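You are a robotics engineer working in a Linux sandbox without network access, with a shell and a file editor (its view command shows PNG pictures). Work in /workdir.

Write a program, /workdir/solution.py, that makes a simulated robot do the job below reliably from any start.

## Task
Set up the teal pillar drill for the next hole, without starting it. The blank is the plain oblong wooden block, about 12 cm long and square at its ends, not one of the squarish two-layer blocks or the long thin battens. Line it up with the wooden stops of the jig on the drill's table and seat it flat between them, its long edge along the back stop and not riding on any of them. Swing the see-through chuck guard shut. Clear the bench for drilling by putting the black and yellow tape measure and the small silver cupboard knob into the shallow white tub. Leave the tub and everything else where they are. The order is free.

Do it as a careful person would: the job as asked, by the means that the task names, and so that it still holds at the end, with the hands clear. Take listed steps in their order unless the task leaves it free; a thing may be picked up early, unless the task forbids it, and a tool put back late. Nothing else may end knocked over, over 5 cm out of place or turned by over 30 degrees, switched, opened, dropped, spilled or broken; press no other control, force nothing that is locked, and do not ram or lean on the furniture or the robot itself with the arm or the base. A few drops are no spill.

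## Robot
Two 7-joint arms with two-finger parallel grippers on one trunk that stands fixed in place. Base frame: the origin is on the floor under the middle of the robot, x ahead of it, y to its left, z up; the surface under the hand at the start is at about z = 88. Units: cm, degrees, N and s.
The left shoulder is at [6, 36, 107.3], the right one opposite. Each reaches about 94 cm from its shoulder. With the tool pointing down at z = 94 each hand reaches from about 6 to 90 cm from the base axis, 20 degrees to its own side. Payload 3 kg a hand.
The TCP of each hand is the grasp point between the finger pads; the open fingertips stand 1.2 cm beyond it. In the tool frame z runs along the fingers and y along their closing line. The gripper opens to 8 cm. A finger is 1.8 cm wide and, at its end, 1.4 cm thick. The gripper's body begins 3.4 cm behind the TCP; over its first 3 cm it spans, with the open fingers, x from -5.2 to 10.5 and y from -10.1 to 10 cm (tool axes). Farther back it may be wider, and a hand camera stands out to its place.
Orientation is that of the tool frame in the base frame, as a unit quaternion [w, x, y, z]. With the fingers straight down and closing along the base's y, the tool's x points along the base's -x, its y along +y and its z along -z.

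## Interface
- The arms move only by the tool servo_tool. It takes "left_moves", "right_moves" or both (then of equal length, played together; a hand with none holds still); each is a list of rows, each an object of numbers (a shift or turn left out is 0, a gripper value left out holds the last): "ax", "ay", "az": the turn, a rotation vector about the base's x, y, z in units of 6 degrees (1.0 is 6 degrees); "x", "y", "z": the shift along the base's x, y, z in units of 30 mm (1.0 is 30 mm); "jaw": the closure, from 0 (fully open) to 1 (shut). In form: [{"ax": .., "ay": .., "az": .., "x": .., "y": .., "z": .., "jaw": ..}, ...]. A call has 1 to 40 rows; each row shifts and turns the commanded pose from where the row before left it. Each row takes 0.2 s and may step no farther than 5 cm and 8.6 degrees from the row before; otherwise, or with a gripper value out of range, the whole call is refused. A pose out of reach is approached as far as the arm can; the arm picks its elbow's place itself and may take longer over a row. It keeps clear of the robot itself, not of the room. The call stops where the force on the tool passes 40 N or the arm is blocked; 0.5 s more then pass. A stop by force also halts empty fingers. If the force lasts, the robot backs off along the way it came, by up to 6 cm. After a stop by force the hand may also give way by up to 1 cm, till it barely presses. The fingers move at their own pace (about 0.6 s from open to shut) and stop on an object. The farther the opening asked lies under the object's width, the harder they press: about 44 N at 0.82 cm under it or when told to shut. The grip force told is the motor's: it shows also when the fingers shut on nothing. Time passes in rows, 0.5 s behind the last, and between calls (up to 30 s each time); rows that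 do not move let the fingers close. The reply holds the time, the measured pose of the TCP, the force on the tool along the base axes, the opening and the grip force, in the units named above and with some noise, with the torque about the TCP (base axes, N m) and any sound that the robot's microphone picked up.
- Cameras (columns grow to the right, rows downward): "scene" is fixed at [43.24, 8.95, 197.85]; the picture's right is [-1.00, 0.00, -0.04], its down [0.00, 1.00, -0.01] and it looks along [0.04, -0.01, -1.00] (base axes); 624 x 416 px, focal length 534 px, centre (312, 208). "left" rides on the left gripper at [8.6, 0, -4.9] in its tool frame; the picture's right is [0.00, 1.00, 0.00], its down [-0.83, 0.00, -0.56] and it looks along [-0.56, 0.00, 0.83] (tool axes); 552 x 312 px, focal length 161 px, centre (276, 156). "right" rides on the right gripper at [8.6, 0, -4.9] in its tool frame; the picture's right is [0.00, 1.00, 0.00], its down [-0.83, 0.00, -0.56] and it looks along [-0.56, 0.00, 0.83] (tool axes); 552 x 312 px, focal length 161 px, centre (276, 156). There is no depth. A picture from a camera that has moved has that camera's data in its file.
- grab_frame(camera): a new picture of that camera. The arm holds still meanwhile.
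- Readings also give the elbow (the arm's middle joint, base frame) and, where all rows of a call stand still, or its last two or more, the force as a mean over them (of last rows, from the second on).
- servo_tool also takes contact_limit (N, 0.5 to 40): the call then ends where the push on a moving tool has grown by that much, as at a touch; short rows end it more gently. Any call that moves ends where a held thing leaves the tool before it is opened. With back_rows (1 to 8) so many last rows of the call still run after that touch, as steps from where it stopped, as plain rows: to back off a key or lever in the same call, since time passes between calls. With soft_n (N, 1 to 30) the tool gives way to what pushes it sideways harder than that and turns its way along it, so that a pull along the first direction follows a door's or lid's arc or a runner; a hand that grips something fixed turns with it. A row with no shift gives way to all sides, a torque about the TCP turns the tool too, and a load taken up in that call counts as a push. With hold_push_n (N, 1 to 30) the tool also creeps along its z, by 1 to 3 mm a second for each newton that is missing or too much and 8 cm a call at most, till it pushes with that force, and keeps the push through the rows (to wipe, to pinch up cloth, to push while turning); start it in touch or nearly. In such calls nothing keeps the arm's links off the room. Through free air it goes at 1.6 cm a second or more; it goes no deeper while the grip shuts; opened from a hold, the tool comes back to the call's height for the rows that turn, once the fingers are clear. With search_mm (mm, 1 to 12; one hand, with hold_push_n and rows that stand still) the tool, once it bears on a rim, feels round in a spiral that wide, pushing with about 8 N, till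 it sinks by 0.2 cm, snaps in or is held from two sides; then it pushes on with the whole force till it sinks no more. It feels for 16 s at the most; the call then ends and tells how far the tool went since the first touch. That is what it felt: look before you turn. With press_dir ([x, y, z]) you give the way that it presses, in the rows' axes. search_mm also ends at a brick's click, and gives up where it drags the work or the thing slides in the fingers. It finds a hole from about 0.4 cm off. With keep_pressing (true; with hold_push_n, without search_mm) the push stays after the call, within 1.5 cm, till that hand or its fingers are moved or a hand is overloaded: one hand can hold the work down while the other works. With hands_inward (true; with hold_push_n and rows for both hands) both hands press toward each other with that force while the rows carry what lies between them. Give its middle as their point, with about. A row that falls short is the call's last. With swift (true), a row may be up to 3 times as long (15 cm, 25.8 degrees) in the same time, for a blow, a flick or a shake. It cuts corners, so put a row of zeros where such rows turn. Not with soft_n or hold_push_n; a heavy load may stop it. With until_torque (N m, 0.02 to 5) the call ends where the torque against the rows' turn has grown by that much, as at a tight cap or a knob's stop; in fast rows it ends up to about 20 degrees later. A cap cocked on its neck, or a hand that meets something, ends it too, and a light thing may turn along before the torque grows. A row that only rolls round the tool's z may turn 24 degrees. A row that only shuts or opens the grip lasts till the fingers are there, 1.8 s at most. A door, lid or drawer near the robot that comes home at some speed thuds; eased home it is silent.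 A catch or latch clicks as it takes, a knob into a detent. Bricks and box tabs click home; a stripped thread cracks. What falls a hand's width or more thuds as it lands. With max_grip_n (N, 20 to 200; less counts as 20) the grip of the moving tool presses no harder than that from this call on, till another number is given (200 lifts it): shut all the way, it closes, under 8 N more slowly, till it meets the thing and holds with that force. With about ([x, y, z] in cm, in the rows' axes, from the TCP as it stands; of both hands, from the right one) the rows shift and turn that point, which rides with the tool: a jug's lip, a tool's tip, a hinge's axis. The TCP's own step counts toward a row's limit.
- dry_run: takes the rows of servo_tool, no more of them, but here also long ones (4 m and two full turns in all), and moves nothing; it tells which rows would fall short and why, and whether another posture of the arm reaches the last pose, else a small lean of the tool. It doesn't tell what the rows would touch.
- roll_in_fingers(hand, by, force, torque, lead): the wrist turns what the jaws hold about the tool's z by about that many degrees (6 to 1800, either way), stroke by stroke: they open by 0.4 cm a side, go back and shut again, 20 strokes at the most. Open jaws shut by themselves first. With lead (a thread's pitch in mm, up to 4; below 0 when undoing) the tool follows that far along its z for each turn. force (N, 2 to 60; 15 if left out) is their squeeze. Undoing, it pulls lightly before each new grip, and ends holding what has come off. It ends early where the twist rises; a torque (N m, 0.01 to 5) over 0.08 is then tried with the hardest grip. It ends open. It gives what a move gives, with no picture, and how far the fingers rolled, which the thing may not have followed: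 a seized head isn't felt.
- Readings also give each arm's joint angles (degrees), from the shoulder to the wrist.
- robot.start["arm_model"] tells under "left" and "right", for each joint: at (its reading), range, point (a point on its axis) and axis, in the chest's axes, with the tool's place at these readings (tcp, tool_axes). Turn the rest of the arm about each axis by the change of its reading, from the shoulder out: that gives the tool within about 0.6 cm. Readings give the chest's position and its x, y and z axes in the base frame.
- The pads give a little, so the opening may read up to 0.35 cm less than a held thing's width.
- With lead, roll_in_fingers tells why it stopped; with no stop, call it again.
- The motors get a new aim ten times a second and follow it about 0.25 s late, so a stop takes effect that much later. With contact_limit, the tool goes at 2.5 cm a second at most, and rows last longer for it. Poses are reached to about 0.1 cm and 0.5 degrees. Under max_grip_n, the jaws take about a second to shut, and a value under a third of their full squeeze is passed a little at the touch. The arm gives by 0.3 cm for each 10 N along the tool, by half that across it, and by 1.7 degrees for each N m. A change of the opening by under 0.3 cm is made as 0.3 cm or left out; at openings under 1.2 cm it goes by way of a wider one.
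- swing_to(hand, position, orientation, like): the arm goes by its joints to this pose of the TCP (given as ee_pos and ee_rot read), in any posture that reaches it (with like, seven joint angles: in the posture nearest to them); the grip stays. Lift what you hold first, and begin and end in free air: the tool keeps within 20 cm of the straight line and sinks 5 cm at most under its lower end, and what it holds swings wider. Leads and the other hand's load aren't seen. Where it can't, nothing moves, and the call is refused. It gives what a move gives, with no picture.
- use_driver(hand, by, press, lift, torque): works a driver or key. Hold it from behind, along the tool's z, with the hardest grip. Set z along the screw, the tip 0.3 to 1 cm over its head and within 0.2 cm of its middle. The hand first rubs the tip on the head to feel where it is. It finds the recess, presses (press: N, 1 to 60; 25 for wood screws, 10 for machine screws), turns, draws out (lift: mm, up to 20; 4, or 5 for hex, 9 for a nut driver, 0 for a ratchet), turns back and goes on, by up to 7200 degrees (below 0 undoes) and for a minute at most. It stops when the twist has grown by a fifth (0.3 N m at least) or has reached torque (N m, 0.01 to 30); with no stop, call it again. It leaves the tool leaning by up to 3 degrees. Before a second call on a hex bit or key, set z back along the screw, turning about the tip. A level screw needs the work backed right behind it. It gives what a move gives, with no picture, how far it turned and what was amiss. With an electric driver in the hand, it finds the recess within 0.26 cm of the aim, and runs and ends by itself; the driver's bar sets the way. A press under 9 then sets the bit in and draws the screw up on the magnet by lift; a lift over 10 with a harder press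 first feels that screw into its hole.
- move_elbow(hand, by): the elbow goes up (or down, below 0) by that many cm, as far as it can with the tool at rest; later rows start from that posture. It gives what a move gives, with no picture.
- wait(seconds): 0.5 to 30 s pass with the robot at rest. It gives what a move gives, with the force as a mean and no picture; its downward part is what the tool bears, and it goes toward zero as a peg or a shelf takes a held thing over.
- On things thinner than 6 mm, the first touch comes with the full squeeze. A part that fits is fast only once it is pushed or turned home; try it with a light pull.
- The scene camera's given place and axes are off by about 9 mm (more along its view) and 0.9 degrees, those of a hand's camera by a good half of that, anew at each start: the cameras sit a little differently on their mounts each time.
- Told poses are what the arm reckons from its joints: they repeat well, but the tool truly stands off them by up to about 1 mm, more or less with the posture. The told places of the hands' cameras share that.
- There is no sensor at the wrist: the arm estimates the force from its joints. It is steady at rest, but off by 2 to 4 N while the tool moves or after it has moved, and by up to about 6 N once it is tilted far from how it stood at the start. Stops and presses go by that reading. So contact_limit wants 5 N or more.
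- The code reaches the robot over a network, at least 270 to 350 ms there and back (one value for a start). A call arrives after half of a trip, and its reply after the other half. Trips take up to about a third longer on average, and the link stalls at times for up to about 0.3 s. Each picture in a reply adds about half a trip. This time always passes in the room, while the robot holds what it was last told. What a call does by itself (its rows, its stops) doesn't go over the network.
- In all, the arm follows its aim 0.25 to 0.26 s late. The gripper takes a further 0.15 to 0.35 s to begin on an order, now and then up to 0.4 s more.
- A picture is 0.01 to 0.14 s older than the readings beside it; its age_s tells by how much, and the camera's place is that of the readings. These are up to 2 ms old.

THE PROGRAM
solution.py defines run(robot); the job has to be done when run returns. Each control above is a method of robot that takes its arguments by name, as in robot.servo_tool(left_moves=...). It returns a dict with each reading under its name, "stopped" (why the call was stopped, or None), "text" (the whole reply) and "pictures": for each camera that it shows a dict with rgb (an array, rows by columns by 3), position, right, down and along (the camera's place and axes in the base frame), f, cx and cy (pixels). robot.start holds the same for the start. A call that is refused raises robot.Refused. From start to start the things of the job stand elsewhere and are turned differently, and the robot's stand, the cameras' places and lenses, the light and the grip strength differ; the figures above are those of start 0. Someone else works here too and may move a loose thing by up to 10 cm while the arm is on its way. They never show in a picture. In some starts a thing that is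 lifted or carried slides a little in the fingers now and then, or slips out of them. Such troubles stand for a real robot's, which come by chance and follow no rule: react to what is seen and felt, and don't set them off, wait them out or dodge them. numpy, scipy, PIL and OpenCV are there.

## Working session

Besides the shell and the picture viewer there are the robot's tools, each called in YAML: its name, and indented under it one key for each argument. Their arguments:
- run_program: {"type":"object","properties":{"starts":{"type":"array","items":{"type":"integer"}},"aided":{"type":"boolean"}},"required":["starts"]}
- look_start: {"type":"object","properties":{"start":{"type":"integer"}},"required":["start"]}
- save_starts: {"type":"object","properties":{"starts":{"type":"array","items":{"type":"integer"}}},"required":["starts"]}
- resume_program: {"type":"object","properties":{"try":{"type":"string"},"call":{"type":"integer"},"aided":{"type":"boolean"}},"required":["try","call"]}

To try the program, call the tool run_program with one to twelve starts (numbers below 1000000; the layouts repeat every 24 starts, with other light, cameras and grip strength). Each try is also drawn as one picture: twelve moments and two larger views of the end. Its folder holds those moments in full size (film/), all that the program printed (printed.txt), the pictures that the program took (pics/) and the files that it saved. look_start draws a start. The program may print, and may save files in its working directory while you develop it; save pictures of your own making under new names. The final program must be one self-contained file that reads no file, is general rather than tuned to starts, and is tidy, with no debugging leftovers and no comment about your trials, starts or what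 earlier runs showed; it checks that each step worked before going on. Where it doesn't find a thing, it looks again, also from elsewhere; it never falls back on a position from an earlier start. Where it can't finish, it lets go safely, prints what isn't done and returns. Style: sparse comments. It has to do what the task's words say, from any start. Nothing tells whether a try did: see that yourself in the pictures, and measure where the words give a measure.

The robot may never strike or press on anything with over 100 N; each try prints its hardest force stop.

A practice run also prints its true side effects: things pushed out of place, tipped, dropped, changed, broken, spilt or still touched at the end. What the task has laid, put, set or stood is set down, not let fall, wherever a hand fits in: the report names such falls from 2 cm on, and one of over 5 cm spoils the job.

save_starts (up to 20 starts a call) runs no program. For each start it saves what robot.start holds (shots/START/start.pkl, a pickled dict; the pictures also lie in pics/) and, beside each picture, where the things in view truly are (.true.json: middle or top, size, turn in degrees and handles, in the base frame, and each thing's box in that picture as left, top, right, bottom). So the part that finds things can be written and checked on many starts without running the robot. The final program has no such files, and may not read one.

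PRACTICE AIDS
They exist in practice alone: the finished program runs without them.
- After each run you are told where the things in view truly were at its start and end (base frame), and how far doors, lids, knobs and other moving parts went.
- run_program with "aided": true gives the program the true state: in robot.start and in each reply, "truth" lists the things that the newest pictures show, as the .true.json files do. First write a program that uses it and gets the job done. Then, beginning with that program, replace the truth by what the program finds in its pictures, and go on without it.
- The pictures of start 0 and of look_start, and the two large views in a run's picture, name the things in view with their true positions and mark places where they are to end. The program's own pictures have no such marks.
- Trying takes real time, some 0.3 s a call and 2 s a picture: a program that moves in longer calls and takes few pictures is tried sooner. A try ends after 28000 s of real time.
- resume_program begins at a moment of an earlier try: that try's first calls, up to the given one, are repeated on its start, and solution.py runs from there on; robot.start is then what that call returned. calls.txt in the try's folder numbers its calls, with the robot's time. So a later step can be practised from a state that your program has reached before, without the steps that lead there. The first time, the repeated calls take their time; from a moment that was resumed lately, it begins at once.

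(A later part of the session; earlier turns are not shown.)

```bash
cd /workdir && cat src/5_job.py
```

```text
# ---------------------------------------------------------------- moving

class Mover:
    """Moves the two arms through the scene."""

    def __init__(self, robot):
        self.robot = robot
        self.arms = [Arm(side, robot.start) for side in ("right", "left")]
        self.scene = Scene()
        self.clicked = False

    def command(self, control, **arguments):
        """Run a control and tell why it stopped early, if it did. A load that is gone is a setback."""
        reply = getattr(self.robot, control)(**arguments)
        self.clicked |= "click" in reply["text"]
        for arm in self.arms:
            arm.read(reply)
        for arm in self.arms:
            if arm.load and (arm.opening < arm.grip.least or "left the tool" in (reply["stopped"] or "")):
                thing, arm.load = arm.held(), None
                self.scene.things[thing.name] = replace(thing, pose=self.scene.settle(thing, levelled(thing)[None])[0])
                self.scene.lost.add(thing.name)
                raise Setback(f"the {thing.name} slipped out of the fingers")
        return reply["stopped"]

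    def glide(self, arm, *targets, pace=1.5, **options):
        rows, pose = [], arm.pose
        for target in targets:
            move, spin = difference(pose, target)
            count = int(max(norm(move) / pace, norm(spin) / 5)) + 1
            rows += [dict(zip(("x", "y", "z", "ax", "ay", "az"), (np.r_[move / 3, spin / 6] / count).tolist()))] * count
            pose = target
        for i in range(0, len(rows), 40):
            stopped = self.command("servo_tool", **{f"{arm.side}_moves": rows[i:i + 40]}, **options)
            if stopped:
                return stopped

    def reach(self, arm, target, **options):
        """Glide where nothing should be in the way; go back if something is."""
        origin = arm.pose
        stopped = self.glide(arm, target, contact_limit=14, **options)
        if stopped or norm(difference(arm.pose, target)[0]) > 0.6:
            self.glide(arm, origin)
            raise Setback(f"the {arm.side} hand did not get through: {stopped or 'out of reach'}")

    def jaws(self, arm, opening):
        self.command("servo_tool", **{f"{arm.side}_moves": [{"jaw": 1 - opening / 8}] * 3}, max_grip_n=200)

    def other(self, arm):
        return self.arms[arm is self.arms[0]]

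    def solids(self, arm, without=(), planning=False):
        """The scene and the rest of the robot; when planning, with the other arm at its rest."""
        other = self.other(arm)
        centres, radii = other.spheres((other.rest if planning else other.joints)[None], COARSE_HAND)
        return [*self.scene.solids([*without, *([arm.load.name] if arm.load else [])]),
                *(prism(np.eye(4), *box) for box in TRUNK_BOXES),
                prism(shift(*other.shoulder[:2]), -15, 15, -15, 15, 0, 120, 15),
                *(prism(shift(*centre), -r, r, -r, r, -r, r, r) for centre, r in zip(centres[0], radii + 3))]

    def risk(self, arm, poses):
        """A load should travel level, low and away from the bench's edge."""
        if not arm.load:
            return np.zeros((len(poses), 1))
        load = inv(self.scene.drill) @ poses @ inv(arm.grip.pose)
        x, _, z = load[:, :3, 3].T
        height, inside = z - BENCH - arm.load.size[2] / 2, x - BENCH_EDGE
        return np.c_[0.08 * height, 0.35 * np.maximum(3 + 0.9 * height - inside, 0), np.maximum(5 - inside, 0), 3.5 * load[:, :2, 2]]

    def travel(self, arm, goal):
        route = Route(arm, goal, self.solids(arm))
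        ways = []
        for _ in range(4):
            way = route.search()
            if way:
                ways.append(route.improve(way, lambda poses: self.risk(arm, poses)) if arm.load or len(way) > 2 else (way, 0))
                if len(way) == 2 or ways[-1][1] < 120:
                    break
        if not ways:
            arm.doubt += 2
            raise Setback(f"no clear way for the {arm.side} arm")
        arm.parked = False
        for corner in min(ways, key=lambda way: way[1])[0][1:]:
            count = int(np.degrees(abs(corner - arm.joints) * [1, 1, 1, 1, 0.7, 0.7, 0.4]).max() / 35) + 1
            for step in np.linspace(arm.joints, corner, count + 1)[1:]:
                pose = arm.forward(step[None])[0][0]
                x, y, z, w = Rotation.from_matrix(pose[:3, :3]).as_quat().tolist()
                try:
                    stopped = self.command("swing_to", hand=arm.side, position=pose[:3, 3].tolist(),
                                           orientation=[w, x, y, z], like=np.degrees(step).tolist())
                except self.robot.Refused:
                    way = arm.forward(np.linspace(arm.joints, step, 6)[1:])[0]
                    stopped = self.glide(arm, *way, contact_limit=20) or norm(difference(arm.pose, pose)[0]) > 1 and "out of reach"
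                if stopped:
                    arm.doubt += 2
                    raise Setback(f"the {arm.side} arm did not get through: {stopped}")

    def choose_rests(self):
        """Postures folded up beside the shoulders, away from the bench and from each other."""
        postures = np.radians([[angle, -30, 0, 115, 0, 95, 0] for angle in (-75, -60, -45, -30, -15, 0, 20)])
        for arm in self.arms:
            gaps = clearance(*arm.spheres(postures, hand_spheres(8)), self.scene.solids())
            arm.rest = postures[np.minimum(gaps, 10).argmax()]

    def park(self, arm):
        if not arm.parked:
            self.travel(arm, arm.rest)
            arm.parked = True

    def begin(self, arm, option, opening=None):
        """Bring the arm to the first pose of a path."""
        self.park(self.other(arm))
        if opening is not None and abs(arm.opening - opening) > 0.3:
            self.jaws(arm, opening)
        self.travel(arm, option.first)

    def first(self, arm, options, opening, without=(), **settings):
        """The best of the options that the arm can follow, or None."""
        return next(arm.feasible(options, self.solids(arm, without, planning=True), hand_spheres(opening), **settings), None)

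    def from_here(self, arm, options, opening, without=()):
        """The best of the options that begin about where the hand is, or None."""
        gaps = [[norm(part) for part in difference(arm.pose, option.keys[0])] for option in options]
        options = [replace(option, cost=option.cost + move / 2 + spin / 5, keys=[arm.pose, *option.keys])
                   for option, (move, spin) in zip(options, gaps) if move < 3 and spin < 25]
        return self.first(arm, options, opening, without, posed=True, margin=0.1)


# ---------------------------------------------------------------- the job

SEARCH_SPOTS = [(-23, -5, 95), (-10, -30, 95), (-15, -50, 95), (-3, 0, 105), (-20, 22, 95), (10, -25, 95)]


class Job(Mover):
    def __init__(self, robot):
        super().__init__(robot)
        self.sight = Sight(robot, self.scene, self.arms)
        self.surveyed, self.nudged = False, 0

    def inspect(self, point, arms=None):
        """Look at a point from close by, if an arm can."""
        options = viewpoints(self.scene, point, self.scene.solids())
        found = [(self.first(arm, options, 8, steps=1, margin=2.5), arm) for arm in arms or self.arms]
        found = [(option.cost + 2 * arm.parked, arm, option) for option, arm in found if option]
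        if found:
            _, arm, option = min(found, key=lambda item: item[0])
            self.begin(arm, option, 8)
            self.sight.look(arm.side, "scene")
        return bool(found)

    def overview(self):
        for arm in self.arms:
            self.park(arm)
        self.sight.look("scene")

    def find_drill(self):
        """Look for the drill, drawing the hands back and tipping their cameras up between looks."""
        pictures = self.robot.start["pictures"]
        for _ in range(4):
            if self.sight.find_drill(pictures):
                return True
            pictures = {}
            for arm in self.arms:
                self.glide(arm, shift(-5, -6 * arm.mirror, 2) @ arm.pose @ turn(y=-10), contact_limit=10)
        return False

    def survey(self):
        """Measure the drill with each hand's camera."""
        views = self.sight.views
        self.overview()
        views = self.sight.views + views
        for arm in self.arms:
            if self.inspect(apply(self.scene.drill, [(-10, -4, TABLE)])[0], [arm]):
                views.insert(0, self.sight.views[0])
        self.sight.recalibrate(views)
        self.surveyed = True

    def search(self, name):
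        """Look for a lost thing: where it was last, then all over the bench."""
        spots = [None, *apply(self.scene.drill, SEARCH_SPOTS)]
        if name in self.scene.things:
            spots.insert(0, self.scene.things[name].middle + [0, 0, 3])
        for spot in spots:
            if name not in self.scene.lost:
                return
            self.overview() if spot is None else self.inspect(spot)
        if name in self.scene.lost:
            self.sight.convincing[name] *= 0.85
            raise Setback(f"the {name} was not found", 3)

    def deliveries(self, thing, grip):
        if thing.name == "blank":
            return insertions(self.scene, grip) if grip.inserts else []
        return tub_paths(self.scene, thing, grip, hand_spheres(grip.parted))

    def plan(self, name):
        """An arm, its pick, and the place to set the thing down if it has to be taken anew."""
        thing, takes, gives, plans = self.scene.things[name], [], [], []
        for arm, grip in product(self.arms, grips(thing)):
            deliveries = self.deliveries(thing, grip)
            give = self.first(arm, deliveries, grip.parted, [name], origin=arm.rest, haul=0.3)
            options = picks(thing, grip, ways_out(self.scene, thing))
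            if give and name == "blank":
                take = self.first(arm, nearest(options, give.keys[0]), grip.opening, [name], origin=give.first, haul=2.5)
            else:
                take = self.first(arm, options, grip.opening, [name], origin=arm.rest, haul=0.3)
            takes += [(take.cost + arm.doubt, arm, take)] if take else []
            gives += [(give.cost + arm.doubt, arm, grip, give)] if give else []
            if take and give and name != "blank":
                give = self.first(arm, nearest(deliveries, take.keys[-1]), grip.parted, [name], origin=take.last, haul=2.5)
            if take and give:
                plans.append((take.cost + give.cost + arm.doubt, arm, take, None))
        takes, gives = (sorted(items, key=lambda item: item[0]) for items in (takes, gives))
        if takes and (not plans or name == "blank"):
            plans += [plan for _, *give in gives[:2] for plan in islice(self.relays(thing, takes[:6], *give), 6)]
        return min(plans, key=lambda plan: plan[0])[1:] if plans else None

    def relays(self, thing, takes, second, grip, give):
        """Plans that set the thing down where the second arm can take it with the grip that delivers it."""
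        options = [replace(option, cost=cost + option.cost, detail=place) for cost, place in free_places(self.scene, thing)
                   for option in picks(replace(thing, pose=place), grip) if option.cost == grip.cost]
        solids = self.solids(second, [thing.name], planning=True)
        retakes = second.feasible(nearest(options, give.keys[0]), solids, hand_spheres(grip.opening),
                                  origin=give.first, margin=1.0, haul=2.5)
        for retake in islice(retakes, 24):
            plans = []
            for cost, arm, take in takes:
                options = put_downs(thing, take.detail, [(0, retake.detail)])
                put = self.first(arm, options, take.detail.parted, [thing.name], origin=take.last, haul=2.0)
                plans += [(cost + put.cost + retake.cost + give.cost + second.doubt, arm, take, retake.detail)] if put else []
            if plans:
                yield min(plans, key=lambda plan: plan[0])

    def pick(self, arm, name, option):
        grip = option.detail
        self.begin(arm, option, grip.opening)
        retreat = arm.pose
        try:
            for back, cameras in ((9, [arm.side, "scene"]), (4.5, [arm.side])):
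                self.sight.look(*cameras)
                thing = self.scene.things[name]
                options = [] if name in self.scene.lost else picks(thing, grip, ways_out(self.scene, thing))
                options = [replace(option, keys=[option.keys[1] @ shift(z=-back), *option.keys[1:]]) for option in options]
                option = self.from_here(arm, options, grip.opening, [name])
                if not option:
                    raise Setback(f"the {name} is not where it was")
                _, near, grasp, *way_out = option.keys
                self.glide(arm, near, contact_limit=14)
                self.reach(arm, grasp @ shift(z=4.5 - back))
            self.jaws(arm, 0)
            if not grip.least < arm.opening < grip.width + 0.6:
                self.jaws(arm, grip.opening)
                self.scene.lost.add(name)
                raise Setback(f"the {name} is not properly between the fingers")
        except Setback:
            self.glide(arm, retreat, contact_limit=14)
            raise
        arm.load, arm.grip = self.scene.things.pop(name), grip
        self.glide(arm, *way_out, pace=1.0)

    def release(self, arm, away, opening=None):
        self.scene.things[arm.load.name], arm.load = arm.held(), None
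        self.jaws(arm, opening or arm.grip.parted)
        self.glide(arm, away, pace=1.0)
        self.sight.look(arm.side)

    def put(self, arm, paths):
        """Set the load down by one of the paths, which are made anew after each look."""
        for _ in range(4):
            option = self.first(arm, nearest(paths(), arm.pose), arm.grip.parted, haul=2.5)
            if not option:
                break
            self.begin(arm, option)
            self.sight.look(arm.side, "scene")
            option = self.from_here(arm, paths(), arm.grip.parted)
            if option:
                _, above, down, away = option.keys
                self.glide(arm, above, shift(z=3) @ down, contact_limit=7, pace=1.0)
                self.glide(arm, shift(z=-0.4 if option.detail == 0 else 0) @ down, contact_limit=6, pace=0.25)
                rise = arm.pose[2, 3] - down[2, 3]
                if rise < 3.6:
                    return self.release(arm, shift(z=max(rise, 0)) @ away)
                self.glide(arm, above)
        raise Setback(f"no way to set the {arm.load.name} down")

    def insert(self, arm):
        """Seat the held blank in the jig, steering by the hand's camera."""
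        option = self.first(arm, insertions(self.scene, arm.grip), arm.grip.parted, haul=2.0)
        if not option:
            raise Setback("no way into the jig with this grip")
        way = option.detail

        def tool(blank):
            return self.scene.drill @ blank @ arm.grip.pose

        def measure(*ahead):
            arm.grip = replace(arm.grip, pose=self.sight.blank_in_hand(arm))
            path = Option(0, [arm.pose, *map(tool, ahead)])
            if ahead and not self.first(arm, [path], arm.grip.parted, posed=True, margin=0.05):
                raise Setback("the blank has shifted too far in the fingers")
            return inv(self.scene.drill) @ arm.pose @ inv(arm.grip.pose)

        self.begin(arm, option)
        way_out, stations = [], [way.lookout(), way.hover(), way.end()]
        try:
            for i in range(2):
                way_out.insert(0, arm.pose)
                measure(*stations[i:])
                self.reach(arm, tool(stations[i]))
            way_out.insert(0, arm.pose)
            for x, y in ((0, 0), (0, 0), (0, 0.25), (0.25, 0), (-0.25, 0), (0, -0.25)):
                measure(way.end())
                self.glide(arm, tool(shift(x, y, -0.25) @ way.hover()), pace=0.3, contact_limit=10)
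                self.glide(arm, tool(shift(x, y, -0.1) @ way.end()), pace=0.2, contact_limit=7)
                if apply(inv(way.end()) @ measure(), [(-6, 0, 0), (6, 0, 0)])[:, 2].max() < 0.55:
                    if not way.askew:
                        self.glide(arm, shift(*self.scene.drill[:3, 0] * 0.3) @ arm.pose, pace=0.1, contact_limit=5)
                    self.release(arm, tool(way.exit()), 8 if way.askew else None)
                    self.glide(arm, way_out[-1], contact_limit=14)
                    return
                self.glide(arm, shift(z=way_out[0][2, 3] - arm.pose[2, 3]) @ arm.pose, pace=0.5)
            raise Setback("the blank does not go into the jig")
        except Setback:
            if not arm.load:
                self.jaws(arm, arm.grip.parted)
                way_out = [tool(way.exit()) @ inv(tool(way.end())) @ arm.pose]
            self.glide(arm, *way_out, contact_limit=14)
            raise

    def nudge(self):
        """Push a blank that rides on the stops towards its seat; tells whether there was a way to."""
        options, found = nudges(self.scene), []
        for arm in self.arms:
            stages = [self.solids(arm, planning=True)] * 3 + [self.solids(arm, ["blank"], planning=True)] * 2
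            option = next(arm.feasible(options, stages, hand_spheres(0), steps=2), None)
            found += [(option.cost + arm.doubt + 3 * arm.parked, arm, option)] if option else []
        if found:
            _, arm, option = min(found, key=lambda item: item[0])
            self.begin(arm, option, 0)
            away, before, after = option.keys
            self.reach(arm, before, pace=1.0)
            self.glide(arm, shift(*0.75 * option.detail) @ after, pace=0.15, contact_limit=7)
            self.glide(arm, before, away)
            self.jaws(arm, 8)
            self.sight.look(arm.side)
        return bool(found)

    def move(self, name, arm, take, place):
        self.pick(arm, name, take)
        if place is not None:
            self.put(arm, lambda: put_downs(arm.load, arm.grip, [(0, place)]))
        elif name == "blank":
            self.insert(arm)
        else:
            self.put(arm, lambda: self.deliveries(arm.load, arm.grip))

    def swing_guard(self):
        for end in [0] + [angle for angle in (25, 45, 60) if angle < self.scene.guard - 12]:
            options, angles = guard_pushes(self.scene, end)
            found = []
            for arm in self.arms:
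                solids = self.solids(arm, ["guard"], planning=True)
                stages = [solids + [prism(guard_frame(self.scene.drill, angle), *box) for box in GUARD_BOXES] for angle in angles]
                option = next(arm.feasible(options, stages, hand_spheres(0), steps=1), None)
                found += [(option.cost + arm.doubt, arm, option)] if option else []
            if found:
                break
        else:
            raise Setback("the guard is out of reach")
        _, arm, option = min(found, key=lambda item: item[0])
        self.begin(arm, option, 0)
        *arc, last, _ = option.keys
        self.clicked = False
        self.glide(arm, *arc, shift(*self.scene.drill[:3, 0] * -0.7) @ last, contact_limit=12, pace=0.8)
        if end == 0 and norm(difference(arm.pose, last)[0]) < 2.5:
            self.press_home(arm)
        if norm(difference(arm.pose, last)[0]) < 2.5:
            self.scene.guard = end
        self.glide(arm, arm.pose @ shift(z=-5))
        self.sight.look(arm.side, "scene")

    def press_home(self, arm):
        """Ease the guard on, a little harder after each stop, till its catch clicks."""
        limit = 12
        for _ in range(10):
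            if self.clicked or limit > 32:
                return
            if self.glide(arm, shift(*self.scene.drill[:3, 0] * 0.3) @ arm.pose, contact_limit=limit, pace=0.08):
                limit += 10

    def undone(self):
        steps = {"blank": self.scene.seated(), "knob": self.scene.in_tub("knob"), "tape": self.scene.in_tub("tape"),
                 "guard": self.scene.guard < 4}
        return [name for name, done in steps.items() if not done]

    def attempt(self, step):
        if step == "guard":
            return self.swing_guard()
        for name in [step] + ["tub"] * (step != "blank"):
            self.search(name)
        if step == "blank" and not self.scene.seated():
            self.nudged = (self.nudged + 1) % 6
            if self.nudged and self.nudge():
                return
        if step in self.undone():
            self.nudged = 0
            plan = self.plan(step)
            if not plan:
                raise Setback(f"no way was found to move the {step}", 3)
            self.move(step, *plan)

    def free_hands(self):
        for arm in self.arms:
            if arm.load:
                self.put(arm, lambda: put_downs(arm.load, arm.grip, free_places(self.scene, arm.held())[:60]))

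    def let_go(self):
        """Lower whatever is still held till it touches, open the hand and draw both arms back."""
        for arm in self.arms:
            if arm.load:
                self.glide(arm, shift(z=BENCH - arm.held().middle[2]) @ arm.pose, contact_limit=7, pace=0.5)
                self.release(arm, arm.pose @ shift(z=-6))
        self.overview()

    def carefully(self, action, *arguments):
        """Run an action; after a setback, look around. Gives the effort that it used up."""
        try:
            action(*arguments)
            return 1
        except (Setback, self.robot.Refused) as setback:
            print("Setback:", setback.args[0])
            self.sight.look(*[arm.side for arm in self.arms if not arm.parked], "scene")
            return getattr(setback, "effort", 1)

    def work(self):
        if not self.find_drill():
            return print("Not done: the whole job, as the drill was not found")
        self.choose_rests()
        for _ in range(3):
            if not self.surveyed:
                self.carefully(self.survey)
        for name in SIZES:
            self.carefully(self.search, name)
        efforts = dict.fromkeys(("blank", "knob", "tape", "guard"), 0)
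        for _ in range(3):
            while steps := [step for step in self.undone() if efforts[step] < 12]:
                step = min((step for step in steps if step != "guard" or "blank" not in steps), key=lambda step: efforts[step] // 4)
                if any(arm.load for arm in self.arms):
                    efforts[step] += self.carefully(self.free_hands) / 2
                else:
                    efforts[step] += self.carefully(self.attempt, step)
            self.carefully(self.let_go)
            if not self.undone() and all(arm.parked for arm in self.arms):
                break
        print("Not done: " + ", ".join(self.undone()) if self.undone() else "The drill is set up.")


def run(robot):
    Job(robot).work()
```

```bash
cd /workdir && cat src/4_sight.py
```

```text
# ---------------------------------------------------------------- pictures

def twist(rows):
    """Poses for rows of a shift and a rotation vector."""
    rows = np.asarray(rows, float)
    poses = np.zeros((*rows.shape[:-1], 4, 4)) + np.eye(4)
    poses[..., :3, 3] = rows[..., :3]
    poses[..., :3, :3] = Rotation.from_rotvec(rows[..., 3:].reshape(-1, 3), degrees=True).as_matrix().reshape(*rows.shape[:-1], 3, 3)
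    return poses


def untwist(pose):
    return np.concatenate(difference(np.eye(4), pose))


def ramp(values, low, high):
    return np.clip((values - low) / (high - low), 0, 1)


def colour_class(name, image, bench):
    """How much each pixel of a log image looks like a material; bench is the log colour of the bench."""
    red, green, blue = np.moveaxis(image - bench, -1, 0)
    light = (red + green + blue) / 3
    pallor = blue - red - 0.5 * np.clip(light, -0.5, 0.1)
    classes = {"teal": lambda: ramp(image[..., 1] - image[..., 0], 0.03, 0.15) * ramp(abs(image[..., 1] - image[..., 2]), 0.35, 0.2),
               "red": lambda: ramp(red - green, 0.35, 0.65) * ramp(green - blue, 0.1, -0.1),
               "yellow": lambda: ramp(green - blue - 1.5 * (red - green), 0.1, 0.25) * ramp(green - blue, -0.15, 0.0),
               "wood": lambda: ramp(pallor, 0.25, 0.1),
               "grey": lambda: ramp(pallor, 0.08, 0.22),
               "white": lambda: ramp(pallor, 0.08, 0.22) * ramp(light, -1.1, -0.6),
               "metal": lambda: np.maximum(ramp(light, -0.15, -0.55), classes["grey"]()) * ramp(red - green, -0.35, -0.22),
               "black": lambda: ramp(light, -0.2, -0.55) * ramp(np.maximum(pallor, -0.35 * light - 0.25), 0.05, 0.2) * ramp(red - green, -0.35, -0.22),
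               "tape": lambda: np.maximum(classes["black"](), classes["yellow"]())}
    return classes[name]()


@dataclass
class Part:
    """A convex part. tone is 1 if it is darker than its surroundings and -1 if lighter; slack is in cm."""
    vertices: list
    slack: float
    tone: int = 0
    creased: bool = False
    wanted: object = None


class Shape:
    """Points on the edges of convex parts, and probes that should show a colour; a probe may add the way it faces."""

    def __init__(self, parts, probes, spacing):
        rows = []
        for part in parts:
            hull = ConvexHull(part.vertices)
            for face, k in product(range(hull.nsimplex), range(3)):
                other = hull.neighbors[face, k]
                a, b = hull.points[np.delete(hull.simplices[face], k)]
                upper, lower = sorted(hull.equations[[face, other], :3], key=lambda normal: -normal[2])
                if other > face and upper @ lower < 0.9999 and (not part.wanted or part.wanted(*(a + b) / 2)):
                    count, tangent = int(np.ceil(norm(b - a) / spacing)), np.cross(upper, lower)
                    rows += [np.r_[a + (b - a) * (i + 0.5) / count, tangent / norm(tangent), upper, lower,
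                                   norm(b - a) / count, part.slack, part.tone, part.creased] for i in range(count)]
        rows = np.array(rows, np.float32)
        self.points, self.tangents, self.normals = rows[:, :3], rows[:, 3:6], rows[:, 6:12].reshape(-1, 2, 3)
        self.lengths, self.slack, self.tone, self.creased = rows[:, 12], rows[:, 13], rows[:, 14].astype(int), rows[:, 15] > 0
        self.probes = {name: np.array(points, np.float32) for name, points in probes.items()}

    def sides(self, eyes):
        """For each eye and point: whether the edge shows, and on which side the part lies."""
        heights = (self.normals * self.points[:, None]).sum(axis=-1)
        first, second = (eyes @ self.normals[:, k].T > heights[:, k] for k in (0, 1))
        return (first ^ second) | (first & self.creased), first


class View:
    COARSE = 3

    def __init__(self, camera, picture, robot):
        self.camera, self.robot = camera, robot
        self.told = shift(*picture["position"])
        self.told[:3, :3] = Rotation.from_matrix(np.transpose([picture[axis] for axis in ("right", "down", "along")])).as_matrix()
        self.pose = self.told
        self.focal, self.centre = float(picture["f"]), np.array([picture["cx"], picture["cy"]], np.float32) - 0.5
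        self.rgb = cv2.GaussianBlur(picture["rgb"].astype(np.float32), (0, 0), 0.6)
        self.image = np.log(self.rgb + 12)
        self.bench = np.log([200, 165, 115])
        self.height, self.width = self.rgb.shape[:2]
        grid = np.stack(np.meshgrid(*(np.arange(1, size + 1, self.COARSE) for size in (self.width, self.height))), axis=-1)
        self.rays = np.dstack([(grid - self.centre) / self.focal, np.ones(grid.shape[:2])]).astype(np.float32)
        self.cover = np.full(grid.shape[:2], 999, np.float32)
        self.maps = {}

    def box_depths(self, frame, boxes):
        eye = inv(frame) @ self.pose
        steps = 1 / (np.moveaxis(self.rays @ eye[:3, :3].T.astype(np.float32), -1, 0) + 1e-7)
        depths = np.full(steps.shape[1:], 999, np.float32)
        for box in boxes:
            low, high = (np.reshape(box[:6], (3, 2)).T - eye[:3, 3]).astype(np.float32)[..., None, None] * steps
            enter, leave = np.minimum(low, high).max(axis=0), np.maximum(low, high).min(axis=0)
            np.minimum(depths, enter, out=depths, where=(0 < enter) & (enter < leave))
        return depths

    def sphere_depths(self, centres, radii):
        lengths = norm(self.rays, axis=-1)
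        depths = np.full(lengths.shape, 999, np.float32)
        for centre, radius in zip(apply(inv(self.pose), centres).astype(np.float32), radii):
            if centre[2] > -radius and norm(centre) > radius + 1.5:
                along = self.rays @ centre / lengths
                inside = float(radius ** 2 - centre @ centre) + along ** 2
                np.minimum(depths, (along - np.sqrt(np.maximum(inside, 0))) / lengths, out=depths, where=(inside > 0) & (along > 0))
        return depths

    def edge_maps(self):
        """Sharp edges for 16 directions; first of any kind, then only those that get lighter that way."""
        channels = self.image @ np.float32([[0.33, 0.9, 0.5], [0.33, 0, -1], [0.33, -0.9, 0.5]])
        across, down = (cv2.Sobel(channels, -1, *order, scale=1 / 8) for order in ((1, 0), (0, 1)))
        slopes = np.array([across * np.cos(angle) + down * np.sin(angle) for angle in np.arange(8, dtype=np.float32) * np.pi / 8])
        strengths = np.sqrt(np.einsum("...k,...k", slopes, slopes))
        peaks = np.maximum([strength - 0.6 * strengths[k - 4] - cv2.GaussianBlur(strength, (0, 0), 2.5) for k, strength in enumerate(strengths)], 0)
        faint, bold = peaks / (peaks + 0.012), peaks / (peaks + 0.025)
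        return np.r_[faint, faint, bold * (slopes[..., 0] > 0), bold * (slopes[..., 0] < 0)]

    def layers(self, name):
        """The edge maps or a colour's map, widened in steps for the coarse stages of a search."""
        if name not in self.maps:
            maps = self.edge_maps() if name == "edges" else colour_class(name, self.image, self.bench)[None]
            discs = [cv2.getStructuringElement(cv2.MORPH_ELLIPSE, (size, size)) for size in (1, 3, 5, 9, 15)]
            self.maps[name] = np.array([[cv2.dilate(layer, disc) for layer in (255 * maps).astype(np.uint8)] for disc in discs])
        return self.maps[name]

    def locate(self, points, depth_slack):
        """Pixels of points in the camera's frame, and whether nothing hides them."""
        depth = np.maximum(points[..., 2], 0.1)
        pixels = points[..., :2] * (self.focal / depth)[..., None] + self.centre
        x, y = (np.clip(pixels[..., k] + 0.5, 0, size - 1).astype(np.int32) for k, size in enumerate((self.width, self.height)))
        inside = (x > 1) & (y > 1) & (x < self.width - 2) & (y < self.height - 2) & (depth > 2)
        return pixels, x, y, inside & (depth < self.cover[y // self.COARSE, x // self.COARSE] + depth_slack)

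    def levels(self, points, tolerance):
        return np.searchsorted([0.7, 1.6, 3.0, 5.5], tolerance * self.focal / np.maximum(points[..., 2], 0.1))

    def match_colours(self, shape, relative, tolerance):
        """For each colour and pose: the sum of the probes' agreement, and the number that can be seen."""
        for name, probes in shape.probes.items():
            points = apply(relative, probes[:, :3]).astype(np.float32)
            _, x, y, visible = self.locate(points, 1.0)
            if probes.shape[1] > 3:
                visible &= (probes[:, 3:] @ relative[:, :3, :3].transpose(0, 2, 1) * points).sum(axis=-1) < -0.35 * norm(points, axis=-1)
            yield (self.layers(name)[self.levels(points, tolerance), 0, y, x] * visible).sum(axis=1) / 255, visible.sum(axis=1)

    def edges(self, shape, relative):
        """A shape's edge points in the camera's frame, their outward directions in the picture, and which of them show."""
        rotations = relative[:, :3, :3].transpose(0, 2, 1).astype(np.float32)
        origins = relative[:, None, :3, 3].astype(np.float32)
        points, tangents = shape.points @ rotations + origins, shape.tangents @ rotations
        shown, side = shape.sides(-(rotations @ origins.transpose(0, 2, 1))[..., 0])
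        depth = np.maximum(points[..., 2:], 0.1)
        along = (tangents[..., :2] - points[..., :2] * tangents[..., 2:] / depth) * self.focal / depth
        return points, along[..., ::-1] * np.float32([1, -1]) * np.where(side, -1, 1).astype(np.float32)[..., None], shown

    def match(self, shape, poses, tolerance):
        """Per pose: how well the picture agrees with the shape (0 to 1), and how much of it can be seen."""
        relative = inv(self.pose) @ poses
        points, normals, shown = self.edges(shape, relative)
        _, x, y, visible = self.locate(points, 1.0)
        direction = (np.round(np.arctan2(normals[..., 1], normals[..., 0]) * (8 / np.pi)).astype(np.int32) + 8 * (shape.tone < 0)) % 16
        values = self.layers("edges")[self.levels(points, np.hypot(tolerance, shape.slack)), direction + 16 * abs(shape.tone), y, x]
        weights = shown * np.minimum(np.hypot(normals[..., 0], normals[..., 1]), 6) * shape.lengths
        seen = (weights * visible).sum(axis=1)
        agreement = (values * weights * visible).sum(axis=1) / 255 / (seen + 1e-6)
        for total, count in self.match_colours(shape, relative, tolerance * 0.7):
            agreement *= (total + 0.45) / (count + 0.6)
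        return agreement, (seen / (weights.sum(axis=1) + 1e-6)) ** 1.5 * np.sqrt(seen / (seen + 60))

    def fit(self, shape, pose, covariance, step=None):
        """Move a shape's edges onto those in the picture: the twist in its frame, its covariance and the share that fits."""
        step = np.zeros(6) if step is None else step
        prior, information = inv(covariance), np.zeros((6, 6))
        for radius in (4, 3, 2.5, 2, 1.5):
            relative = inv(self.pose) @ pose @ twist(step + 0.01 * np.eye(7, 6, -1))
            points, normals, shown = self.edges(shape, relative)
            pixels, _, _, visible = self.locate(points.astype(float), 0.8)
            use = shown[0] & visible[0] & (norm(normals[0], axis=1) > 0.3)
            if use.sum() < 8:
                return np.zeros(6), covariance, 0.0
            pixels, normals = pixels[:, use], normals[0, use] / norm(normals[0, use], axis=1, keepdims=True)
            offsets, found = self.nearest_edges(pixels[0], normals, shape.tone[use], radius)
            slopes = ((pixels[1:] - pixels[0]) * normals).sum(axis=-1).T / 0.01
            noise = np.hypot(0.4, shape.slack[use] * self.focal / points[0, use, 2])
            change = np.zeros(6)
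            for _ in range(4):
                errors = (offsets - slopes @ change) / np.maximum(noise, radius / 4)
                weights = found / (1 + errors ** 2) / (3 * noise) ** 2
                information = slopes.T * weights @ slopes
                change = np.linalg.solve(information + prior, slopes.T * weights @ offsets - prior @ step)
            step = step + change
        return step, inv(information + prior), (found & (abs(errors) < 2)).mean()

    def nearest_edges(self, pixels, normals, tones, radius):
        """How far along each normal the picture has an edge, and whether it has one."""
        stations = np.arange(-radius - 1, radius + 1.1, 0.25)
        spots = (pixels[:, None, None] + normals[:, None, None] * stations[:, None, None]
                 + normals[:, None, None, ::-1] * [1, -1] * np.arange(-1.5, 2)[:, None])
        profile = np.stack([map_coordinates(self.rgb[..., k], [spots[..., 1], spots[..., 0]], order=1, mode="nearest") for k in range(3)], axis=-1).mean(axis=2)
        change = profile[:, 6:] - profile[:, :-6]
        slope = norm(change, axis=-1) / (profile.mean(axis=(1, 2))[:, None] + 30) * (change.sum(axis=-1) * tones[:, None] >= 0)
        before, here, after, stations = slope[:, :-2], slope[:, 1:-1], slope[:, 2:], stations[4:-4]
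        merit = (here >= before) * (here > after) * (here > 0.035) * np.sqrt(here) * np.exp(-(stations / radius) ** 2)
        best = np.arange(len(pixels)), merit.argmax(axis=1)
        return stations[best[1]] + 0.125 * (before - after)[best] / np.minimum((before + after - 2 * here)[best], -1e-6), merit[best] > 0


# ---------------------------------------------------------------- shapes

def cuboid(x0, x1, y0, y1, z0, z1):
    return list(product((x0, x1), (y0, y1), (z0, z1)))


def lathe(rings, count):
    return [(radius * np.cos(angle), radius * np.sin(angle), z) for radius, z in rings for angle in np.arange(count) * 2 * np.pi / count]


def drill_shape():
    """The jig, the table, the base and the bench's edge, from the middle of the jig."""
    (x, y), top, bench = np.add(POCKET, 0.05), STOP_TOP - TABLE, BENCH - TABLE
    far_x, far_y = np.add(POCKET, STOP_WIDTH - 0.04)
    stops = ((x, far_x, -y, y), (-far_x, -x, -y, y), (-x, x, y, far_y), (-x, x, -far_y, -y))
    base = cuboid(-13.9, 22, -12.8, 12.8, bench + 0.5, bench + 3.0) + cuboid(-13.4, 22, -12.2, 12.2, bench, bench + 3.7)
    parts = [Part(cuboid(-far_x, far_x, -far_y, far_y, 0, top), 0.03, -1, True, lambda u, v, z: z > 1),
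             *(Part(cuboid(*box, 0, top), 0.03, -1, True, lambda u, v, z: z > 1 and abs(u) < x + 0.1 and abs(v) < y + 0.1) for box in stops),
             Part(cuboid(-11.85, 12.6, -10.85, 10.85, -2.5, -0.1), 0.1, 0, False, lambda u, v, z: abs(z + 1.25) > 1 and u < 10),
             Part(base, 0.2, 1, False, lambda u, v, z: u < 10 and (abs(v) < 1 or u > 0)),
             Part(cuboid(BENCH_EDGE, 30, -60, 40, bench - 4, bench), 0.1, 0, True, lambda u, v, z: z > bench - 1 and u < -30)]
    probes = {"teal": [(-13, v, bench + 3) for v in (-8, -3, 3, 8)] + [(u, v, bench + 2.5) for u in (-9, -2, 5) for v in (-11.8, 11.8)],
              "wood": [(u, v, top) for u in (-3, 3) for v in (-6, -2, 2, 6)] + [(u, v, top) for u in (-1.5, 0, 1.5) for v in (-6.8, 6.8)],
              "grey": [(u, v, 0) for u in (-9, -6, 0, 6) for v in (-9, -3, 3, 9)]}
    return Shape(parts, probes, 1.0)
< truncated lines 237-306 >
...p.argsort(-rate(poses, tolerance * scale))[:keep]]
        if tolerance * scale < 0.06:
            return poses[0]
        scatter = twist(random.normal(size=(len(poses), 14, 6)) @ spread.T * scale * (np.arange(14) > 0)[:, None])
        poses = settle((poses[:, None] @ scatter).reshape(-1, 4, 4))
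        scale, keep = scale * 0.72, max(16, keep // 2)


class Sight:
    """Keeps the scene up to date, and learns from the drill's edges how the cameras really sit."""
    CAMERAS = ("right", "left", "scene")
    DOUBTS = np.r_[[0.35] * 3, [0.4] * 3, [0.35] * 3, [0.4] * 3, 0.7, 0.7, 1.3, [0.7] * 3, 2.5, 2.5, 4]

    def __init__(self, robot, scene, arms):
        self.robot, self.scene, self.arms = robot, scene, arms
        self.random = np.random.default_rng(0)
        self.shapes = {"drill": drill_shape(), "guard": guard_shape(), "blank": blank_shape(0.5)}
        self.convincing = {"tub": 0.33, "blank": 0.44, "tape": 0.31, "knob": 0.39}
        self.state, self.covariance, self.fitted, self.views = np.zeros(21), None, set(), []

    def view(self, camera, picture=None):
        picture = picture or self.robot.grab_frame(camera=camera)["pictures"][camera]
        centres, radii = zip(*(arm.spheres(arm.joints[None], hand_spheres(arm.opening)) for arm in self.arms))
        return View(camera, picture, (np.concatenate(centres, axis=1)[0], np.concatenate(radii) + 0.35))

    def poses(self, view, state):
        """The camera's and the drill's pose in a state of three mounting errors and the drill's place."""
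        first = 6 * self.CAMERAS.index(view.camera)
        return view.told @ twist(state[first:first + 6]), shift(*state[18:20]) @ turn(z=state[20])

    def find_drill(self, pictures):
        """Place the drill by its colours, then by its edges; tells whether it was found."""
        views = [self.view(camera, pictures.get(camera)) for camera in self.CAMERAS[::-1]]
        grid = np.array(list(product(np.arange(10, 125, 2.5), np.arange(-110, 110, 2.5), range(-90, 91, 6))))
        bearing = np.degrees(np.arctan2(grid[:, 1], grid[:, 0]))
        grid = grid[(abs(bearing - grid[:, 2]) < 70) & (abs(np.hypot(grid[:, 0], grid[:, 1]) - 90) < 45)]
        landmarks = SimpleNamespace(probes={name: np.array(points) for name, points in DRILL_LANDMARKS.items()})

        def rate(poses, tolerance):
            return np.concatenate([sum(total for view in views for total, _ in view.match_colours(landmarks, inv(view.pose) @ part, 0.8 + tolerance / 2))
                                   for part in np.array_split(poses, len(poses) // 8000 + 1)])

        poses = twist(np.c_[grid[:, :2], np.zeros((len(grid), 3)), grid[:, 2]])
        best = climb(rate, poses, np.diag([1.2, 1.2, 0, 0, 0, 3]), 2.0, self.random, keep=100)
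        self.report = rate(best[None], 0)[0]
        if rate(best[None], 0)[0] < 18:
            return False
        self.state[18:] = *best[:2, 3], heading(best)
        self.scene.drill = best
        self.recalibrate(views)
        return True

    def shade(self, views, without=()):
        """Mark what the robot, the fixtures and the other things hide."""
        things = [*self.scene.things.values(), *(arm.held() for arm in self.arms if arm.load)]
        for view in views:
            depths = [view.fixed]
            for thing in things:
                if thing.name == "tub" and "tub" not in without:
                    depths.append(view.sphere_depths(apply(thing.pose, lathe([(7.4, 2.2), (7.3, 1.0), (7.2, -0.6)], 36)), [0.8] * 108))
                elif thing.name not in without:
                    depths.append(view.box_depths(thing.pose, [np.outer(thing.size, [-0.53, 0.53]).ravel()]))
            if "guard" not in without:
                depths.append(view.box_depths(guard_frame(self.scene.drill, self.scene.guard), GUARD_BOXES))
            view.cover = np.min(depths, axis=0)

    def prepare(self, view, pose):
        view.pose, drill = pose, self.scene.drill
        body = view.sphere_depths(*view.robot)
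        view.fixed = np.minimum(body, cv2.dilate(view.box_depths(drill, [BENCH_BOX, *DRILL_BOXES.values(), *stop_boxes()]), np.ones((3, 3))))
        self.shade([view])
        spots = apply(inv(view.pose) @ drill, list(product(np.arange(-31, 20, 2), np.arange(-60, 38, 2), [BENCH])))
        _, x, y, visible = view.locate(spots, 1.0)
        visible &= view.rgb[y, x, 1] < 235
        if visible.sum() > 20:
            view.bench = np.median(view.image[y[visible], x[visible]], axis=0)

    def best_fit(self, view, shape, pose, covariance):
        """Like View.fit, but from several starts if the pose is in doubt."""
        def rate(poses, tolerance):
            return evidence(shape, [view], poses, tolerance)[2]

        spread, doubt = np.linalg.cholesky(covariance), np.sqrt(np.diag(covariance)[:3].max())
        starts = [pose]
        for _ in range(int(np.clip(doubt * 4 + 0.4, 0, 4))):
            guesses = pose @ twist(self.random.normal(size=(int(1500 * max(doubt, 1)), 6)) @ spread.T * 1.2)
            starts.append(climb(rate, guesses, spread * 0.35, min(doubt * 0.6, 0.6), self.random, 50))
        fits = [view.fit(shape, pose, covariance, untwist(inv(pose) @ start)) for start in starts]
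        return max(fits, key=lambda fit: rate((pose @ twist(fit[0]))[None], 0)[0] - 0.002 * fit[0] @ inv(covariance) @ fit[0])

    def align(self, view, doubt):
        """A Kalman update from the drill's edges, with this much new doubt about the camera's mount."""
        pose, own = self.scene.drill @ shift(z=TABLE), np.arange(21) // 6 == self.CAMERAS.index(view.camera)

        def apparent(state):
            camera, drill = self.poses(view, state)
            return untwist(inv(pose) @ view.pose @ inv(camera) @ drill @ shift(z=TABLE))

        covariance = self.covariance + np.diag(own * doubt * self.DOUBTS) ** 2
        slopes = np.transpose([apparent(self.state + step) for step in 0.01 * np.eye(21)]) / 0.01
        before = slopes @ (covariance + np.diag(own * np.resize([0.1] * 3 + [0.15] * 3, 21)) ** 2) @ slopes.T + 0.05 ** 2 * np.eye(6)
        step, after, share = self.best_fit(view, self.shapes["drill"], pose, before)
        gain = covariance @ slopes.T @ inv(before)
        view.report = share, step @ inv(before) @ step, step, np.sqrt(np.diag(after))
        return SimpleNamespace(share=share * (step @ inv(before) @ step < 30), state=self.state + gain @ step,
                               covariance=covariance - gain @ (before - after) @ gain.T,
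                               camera=shift(z=TABLE) @ inv(pose @ twist(step)) @ view.pose)

    def calibrate(self, view):
        """Learn from a picture, doubting its camera anew if it fits badly. The fixed camera has only one thing to tell."""
        self.prepare(view, self.poses(view, self.state)[0])
        fit = self.align(view, 0.1)
        if fit.share < 0.8 and evidence(self.shapes["drill"], [view], (self.scene.drill @ shift(z=TABLE))[None], 0)[1] > 0.3:
            second = self.align(view, 1.0)
            if second.share > max(fit.share + 0.15, 0.88):
                fit = second
                self.fitted.discard(view.camera)
        if fit.share > 0.75 and not (view.camera == "scene" and "scene" in self.fitted):
            self.state, self.covariance = fit.state, fit.covariance
            self.scene.shift_to(self.poses(view, self.state)[1])
            self.fitted.add(view.camera)
            self.prepare(view, self.scene.drill @ fit.camera)
        return fit.share > 0.75

    def recalibrate(self, views):
        """Start afresh from these views, the clearest first."""
        self.state[:18], self.covariance, self.fitted, self.views = 0, np.diag(self.DOUBTS ** 2), set(), views
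        for view in [view for view in views if not self.calibrate(view)]:
            self.calibrate(view)

    def locate(self, thing, views, poses, tolerance, keep=24, leaning=0):
        """The best place near any of these poses. A thing that has a pose stays there unless the pictures move it."""
        shape = thing_shape(thing.name, thing.size)
        turning = 0 if thing.name == "tub" or thing.size == SIZES["knob"] else 9
        spread = block_diag(*[poses[0, :3, :3].T] * 2) * [1, 1, 0, leaning, leaning, turning] * tolerance * 0.6
        known = thing.pose is not None
        inertia = known and 0.02 / np.clip(evidence(shape, views, poses[:1], 0)[1], 0.3, 1) ** 2

        def rate(poses, tolerance):
            merit = evidence(shape, views, poses, tolerance)[2]
            if not known:
                return merit
            return merit - inertia * norm(apply(poses, thing.corners()) - apply(thing.pose, thing.corners()), axis=-1).mean(axis=1)

        best = climb(rate, self.scene.settle(thing, poses), spread, tolerance, self.random, keep, lambda poses: self.scene.settle(thing, poses))
        return Sighting(replace(thing, pose=best), *(value[0] for value in evidence(shape, views, best[None], 0.16)))

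    def scan(self, name, views, avoid=None):
        """Look for a thing all over the bench, in each way that it can lie."""
        spots = np.array(list(product(np.arange(BENCH_EDGE + 0.5, 24), np.arange(-62, 38), [BENCH + 1])))
        if name != "tub":
            boxes = [*NEIGHBOUR_BOXES, (9, 33, -14, 14, 0, 200) if name == "blank" else DRILL_BOXES["base"]]
            clutter = [prism(np.eye(4), *box) for box in boxes]
            spots = spots[(sphere_gaps(spots, 0, clutter) > 0) | self.scene.over_tub(apply(self.scene.drill, spots))]
        if avoid is not None: spots = spots[norm(spots[:, :2] - avoid[:2], axis=1) > avoid[2]]
        spots = apply(self.scene.drill, spots)
        tops = self.scene.settle(Thing(name, None, SIZES[name]), twist(np.c_[spots, 0 * spots]))[:, :3, 3]
        spots = spots[np.any([view.locate(apply(inv(view.pose), tops), 6.0)[3] for view in views], axis=0)]
        sightings = []
        for rank, (size, stance, yaws) in enumerate(STANCES[name] if len(spots) else []):
            poses = twist(np.c_[spots, 0 * spots])[:, None] @ [turn(z=yaw) @ turn(y=stance) for yaw in yaws]
            sighting = self.locate(Thing(name, None, size), views, poses.reshape(-1, 4, 4), 0.7, keep=400)
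            sightings.append(replace(sighting, merit=sighting.merit - 0.04 * rank))
        return sightings

    def judge_blank(self, sighting, views):
        """From close by: whether the blank is rather propped up on something, or lies in the jig."""
        thing, best = sighting.thing, sighting
        if sighting.agreement < 0.7:
            leaning = self.locate(thing, views, np.array([thing.pose] * 24), 1.2, leaning=9)
            body = thing.spheres()
            propped = clearance(apply(leaning.thing.pose, body[:, :3]), body[:, 3], self.scene.solids(["blank"])[1:]) < 0.6
            if propped and leaning.merit > max(self.convincing["blank"], best.merit + 0.06):
                best = leaning
        if self.scene.near_jig(thing):
            pose = self.scene.drill @ shift(z=TABLE + thing.size[2] / 2) @ turn(z=90)
            seated = self.locate(replace(thing, pose=pose), views, pose[None], 0.2)
            if seated.merit > best.merit - (0.12 if self.scene.seated() else 0.02):
                best = seated
        return best

    def follow(self, name, views):
        """Bring one thing up to date, or mark it as lost. How the blank lies in the jig shows only from close by."""
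        def close(thing):
            return [view for view in views if norm(view.pose[:3, 3] - thing.middle) < 42]

        def track(views):
            return self.locate(replace(thing, pose=levelled(thing)), views, levelled(thing)[None], 0.6)

        self.shade(views, [name])
        thing, near = self.scene.things.get(name), None
        if thing:
            near = track(close(thing))
            if near.weight < 0.45 and not (name == "blank" and self.scene.seated()):
                near = track(views)
                if norm(near.thing.middle - thing.middle) < 1 and name not in self.scene.lost and not close(thing):
                    near.thing = thing
            if near.weight < 0.25 and name not in self.scene.lost:
                return
        best = near if near and near.weight >= 0.25 else None
        if not best or best.agreement < 0.55:
            for rival in self.scan(name, views):
                if rival.merit > max(self.convincing[name], best.merit + 0.04 if best else 0):
                    best = rival
        if best and name == "blank" and close(best.thing):
            best = self.judge_blank(best, close(best.thing))
        self.reports[name] = near, best
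        if best and best.agreement > 0.3:
            self.scene.things[name] = best.thing
            if close(best.thing) or not self.scene.near_jig(best.thing):
                self.scene.lost.discard(name)
            else:
                self.scene.lost.add(name)
        elif near and near.weight >= 0.45:
            self.scene.lost.add(name)

    def follow_guard(self, views):
        self.shade(views, ["guard"])
        angles = np.r_[self.scene.guard, np.arange(0, 101)]
        agreement, weight, _ = evidence(self.shapes["guard"], views, np.array([guard_frame(self.scene.drill, angle) for angle in angles]), 0.16)
        merit = (agreement - 0.2) * weight / (weight + 0.35) - 0.001 * abs(angles - self.scene.guard)
        self.reports["guard"] = angles[merit.argmax()], merit.max(), merit[0], weight[0]
        if merit.max() > merit[0] + 0.04 and abs(angles[merit.argmax()] - angles[0]) > 6:
            self.scene.guard = angles[merit.argmax()]

    def look(self, *cameras):
        """Take pictures and bring the scene up to date."""
        for view in self.views:
            view.maps.clear()
        views = self.views = [self.view(camera) for camera in cameras]
        self.reports = {}
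        for view in views:
            self.calibrate(view)
        self.follow_guard(views)
        held = [arm.load.name for arm in self.arms if arm.load]
        for name in self.convincing:
            if name not in held:
                self.follow(name, views)

    def blank_in_hand(self, arm):
        """The tool's pose in the frame of the blank that it holds, which can slide and pivot between the pads."""
        view = self.view(arm.side)
        self.calibrate(view)
        self.shade([view], ["blank"])
        axes, pivot = arm.grip.pose[:3, :3], arm.grip.pose[:3, 3]
        spread = np.block([[axes, np.radians(np.cross(pivot, axes.T).T)], [0 * axes, axes]]) * [0.7, 0.25, 0.7, 0.6, 5, 0.6]
        step, share = np.zeros(6), 0.53
        for scale in ([0.4, 1, 0.25, 1, 0.1, 1], 1, [2.2, 1, 2.2, 1, 3, 1]):
            if share < 0.93:
                fit = self.best_fit(view, self.shapes["blank"], arm.held().pose, spread * scale @ (spread * scale).T)
                step, _, share = fit if fit[2] > share + 0.07 else (step, None, share)
        self.reports = {"hand": (share, step)}
        return inv(twist(step)) @ arm.grip.pose
```

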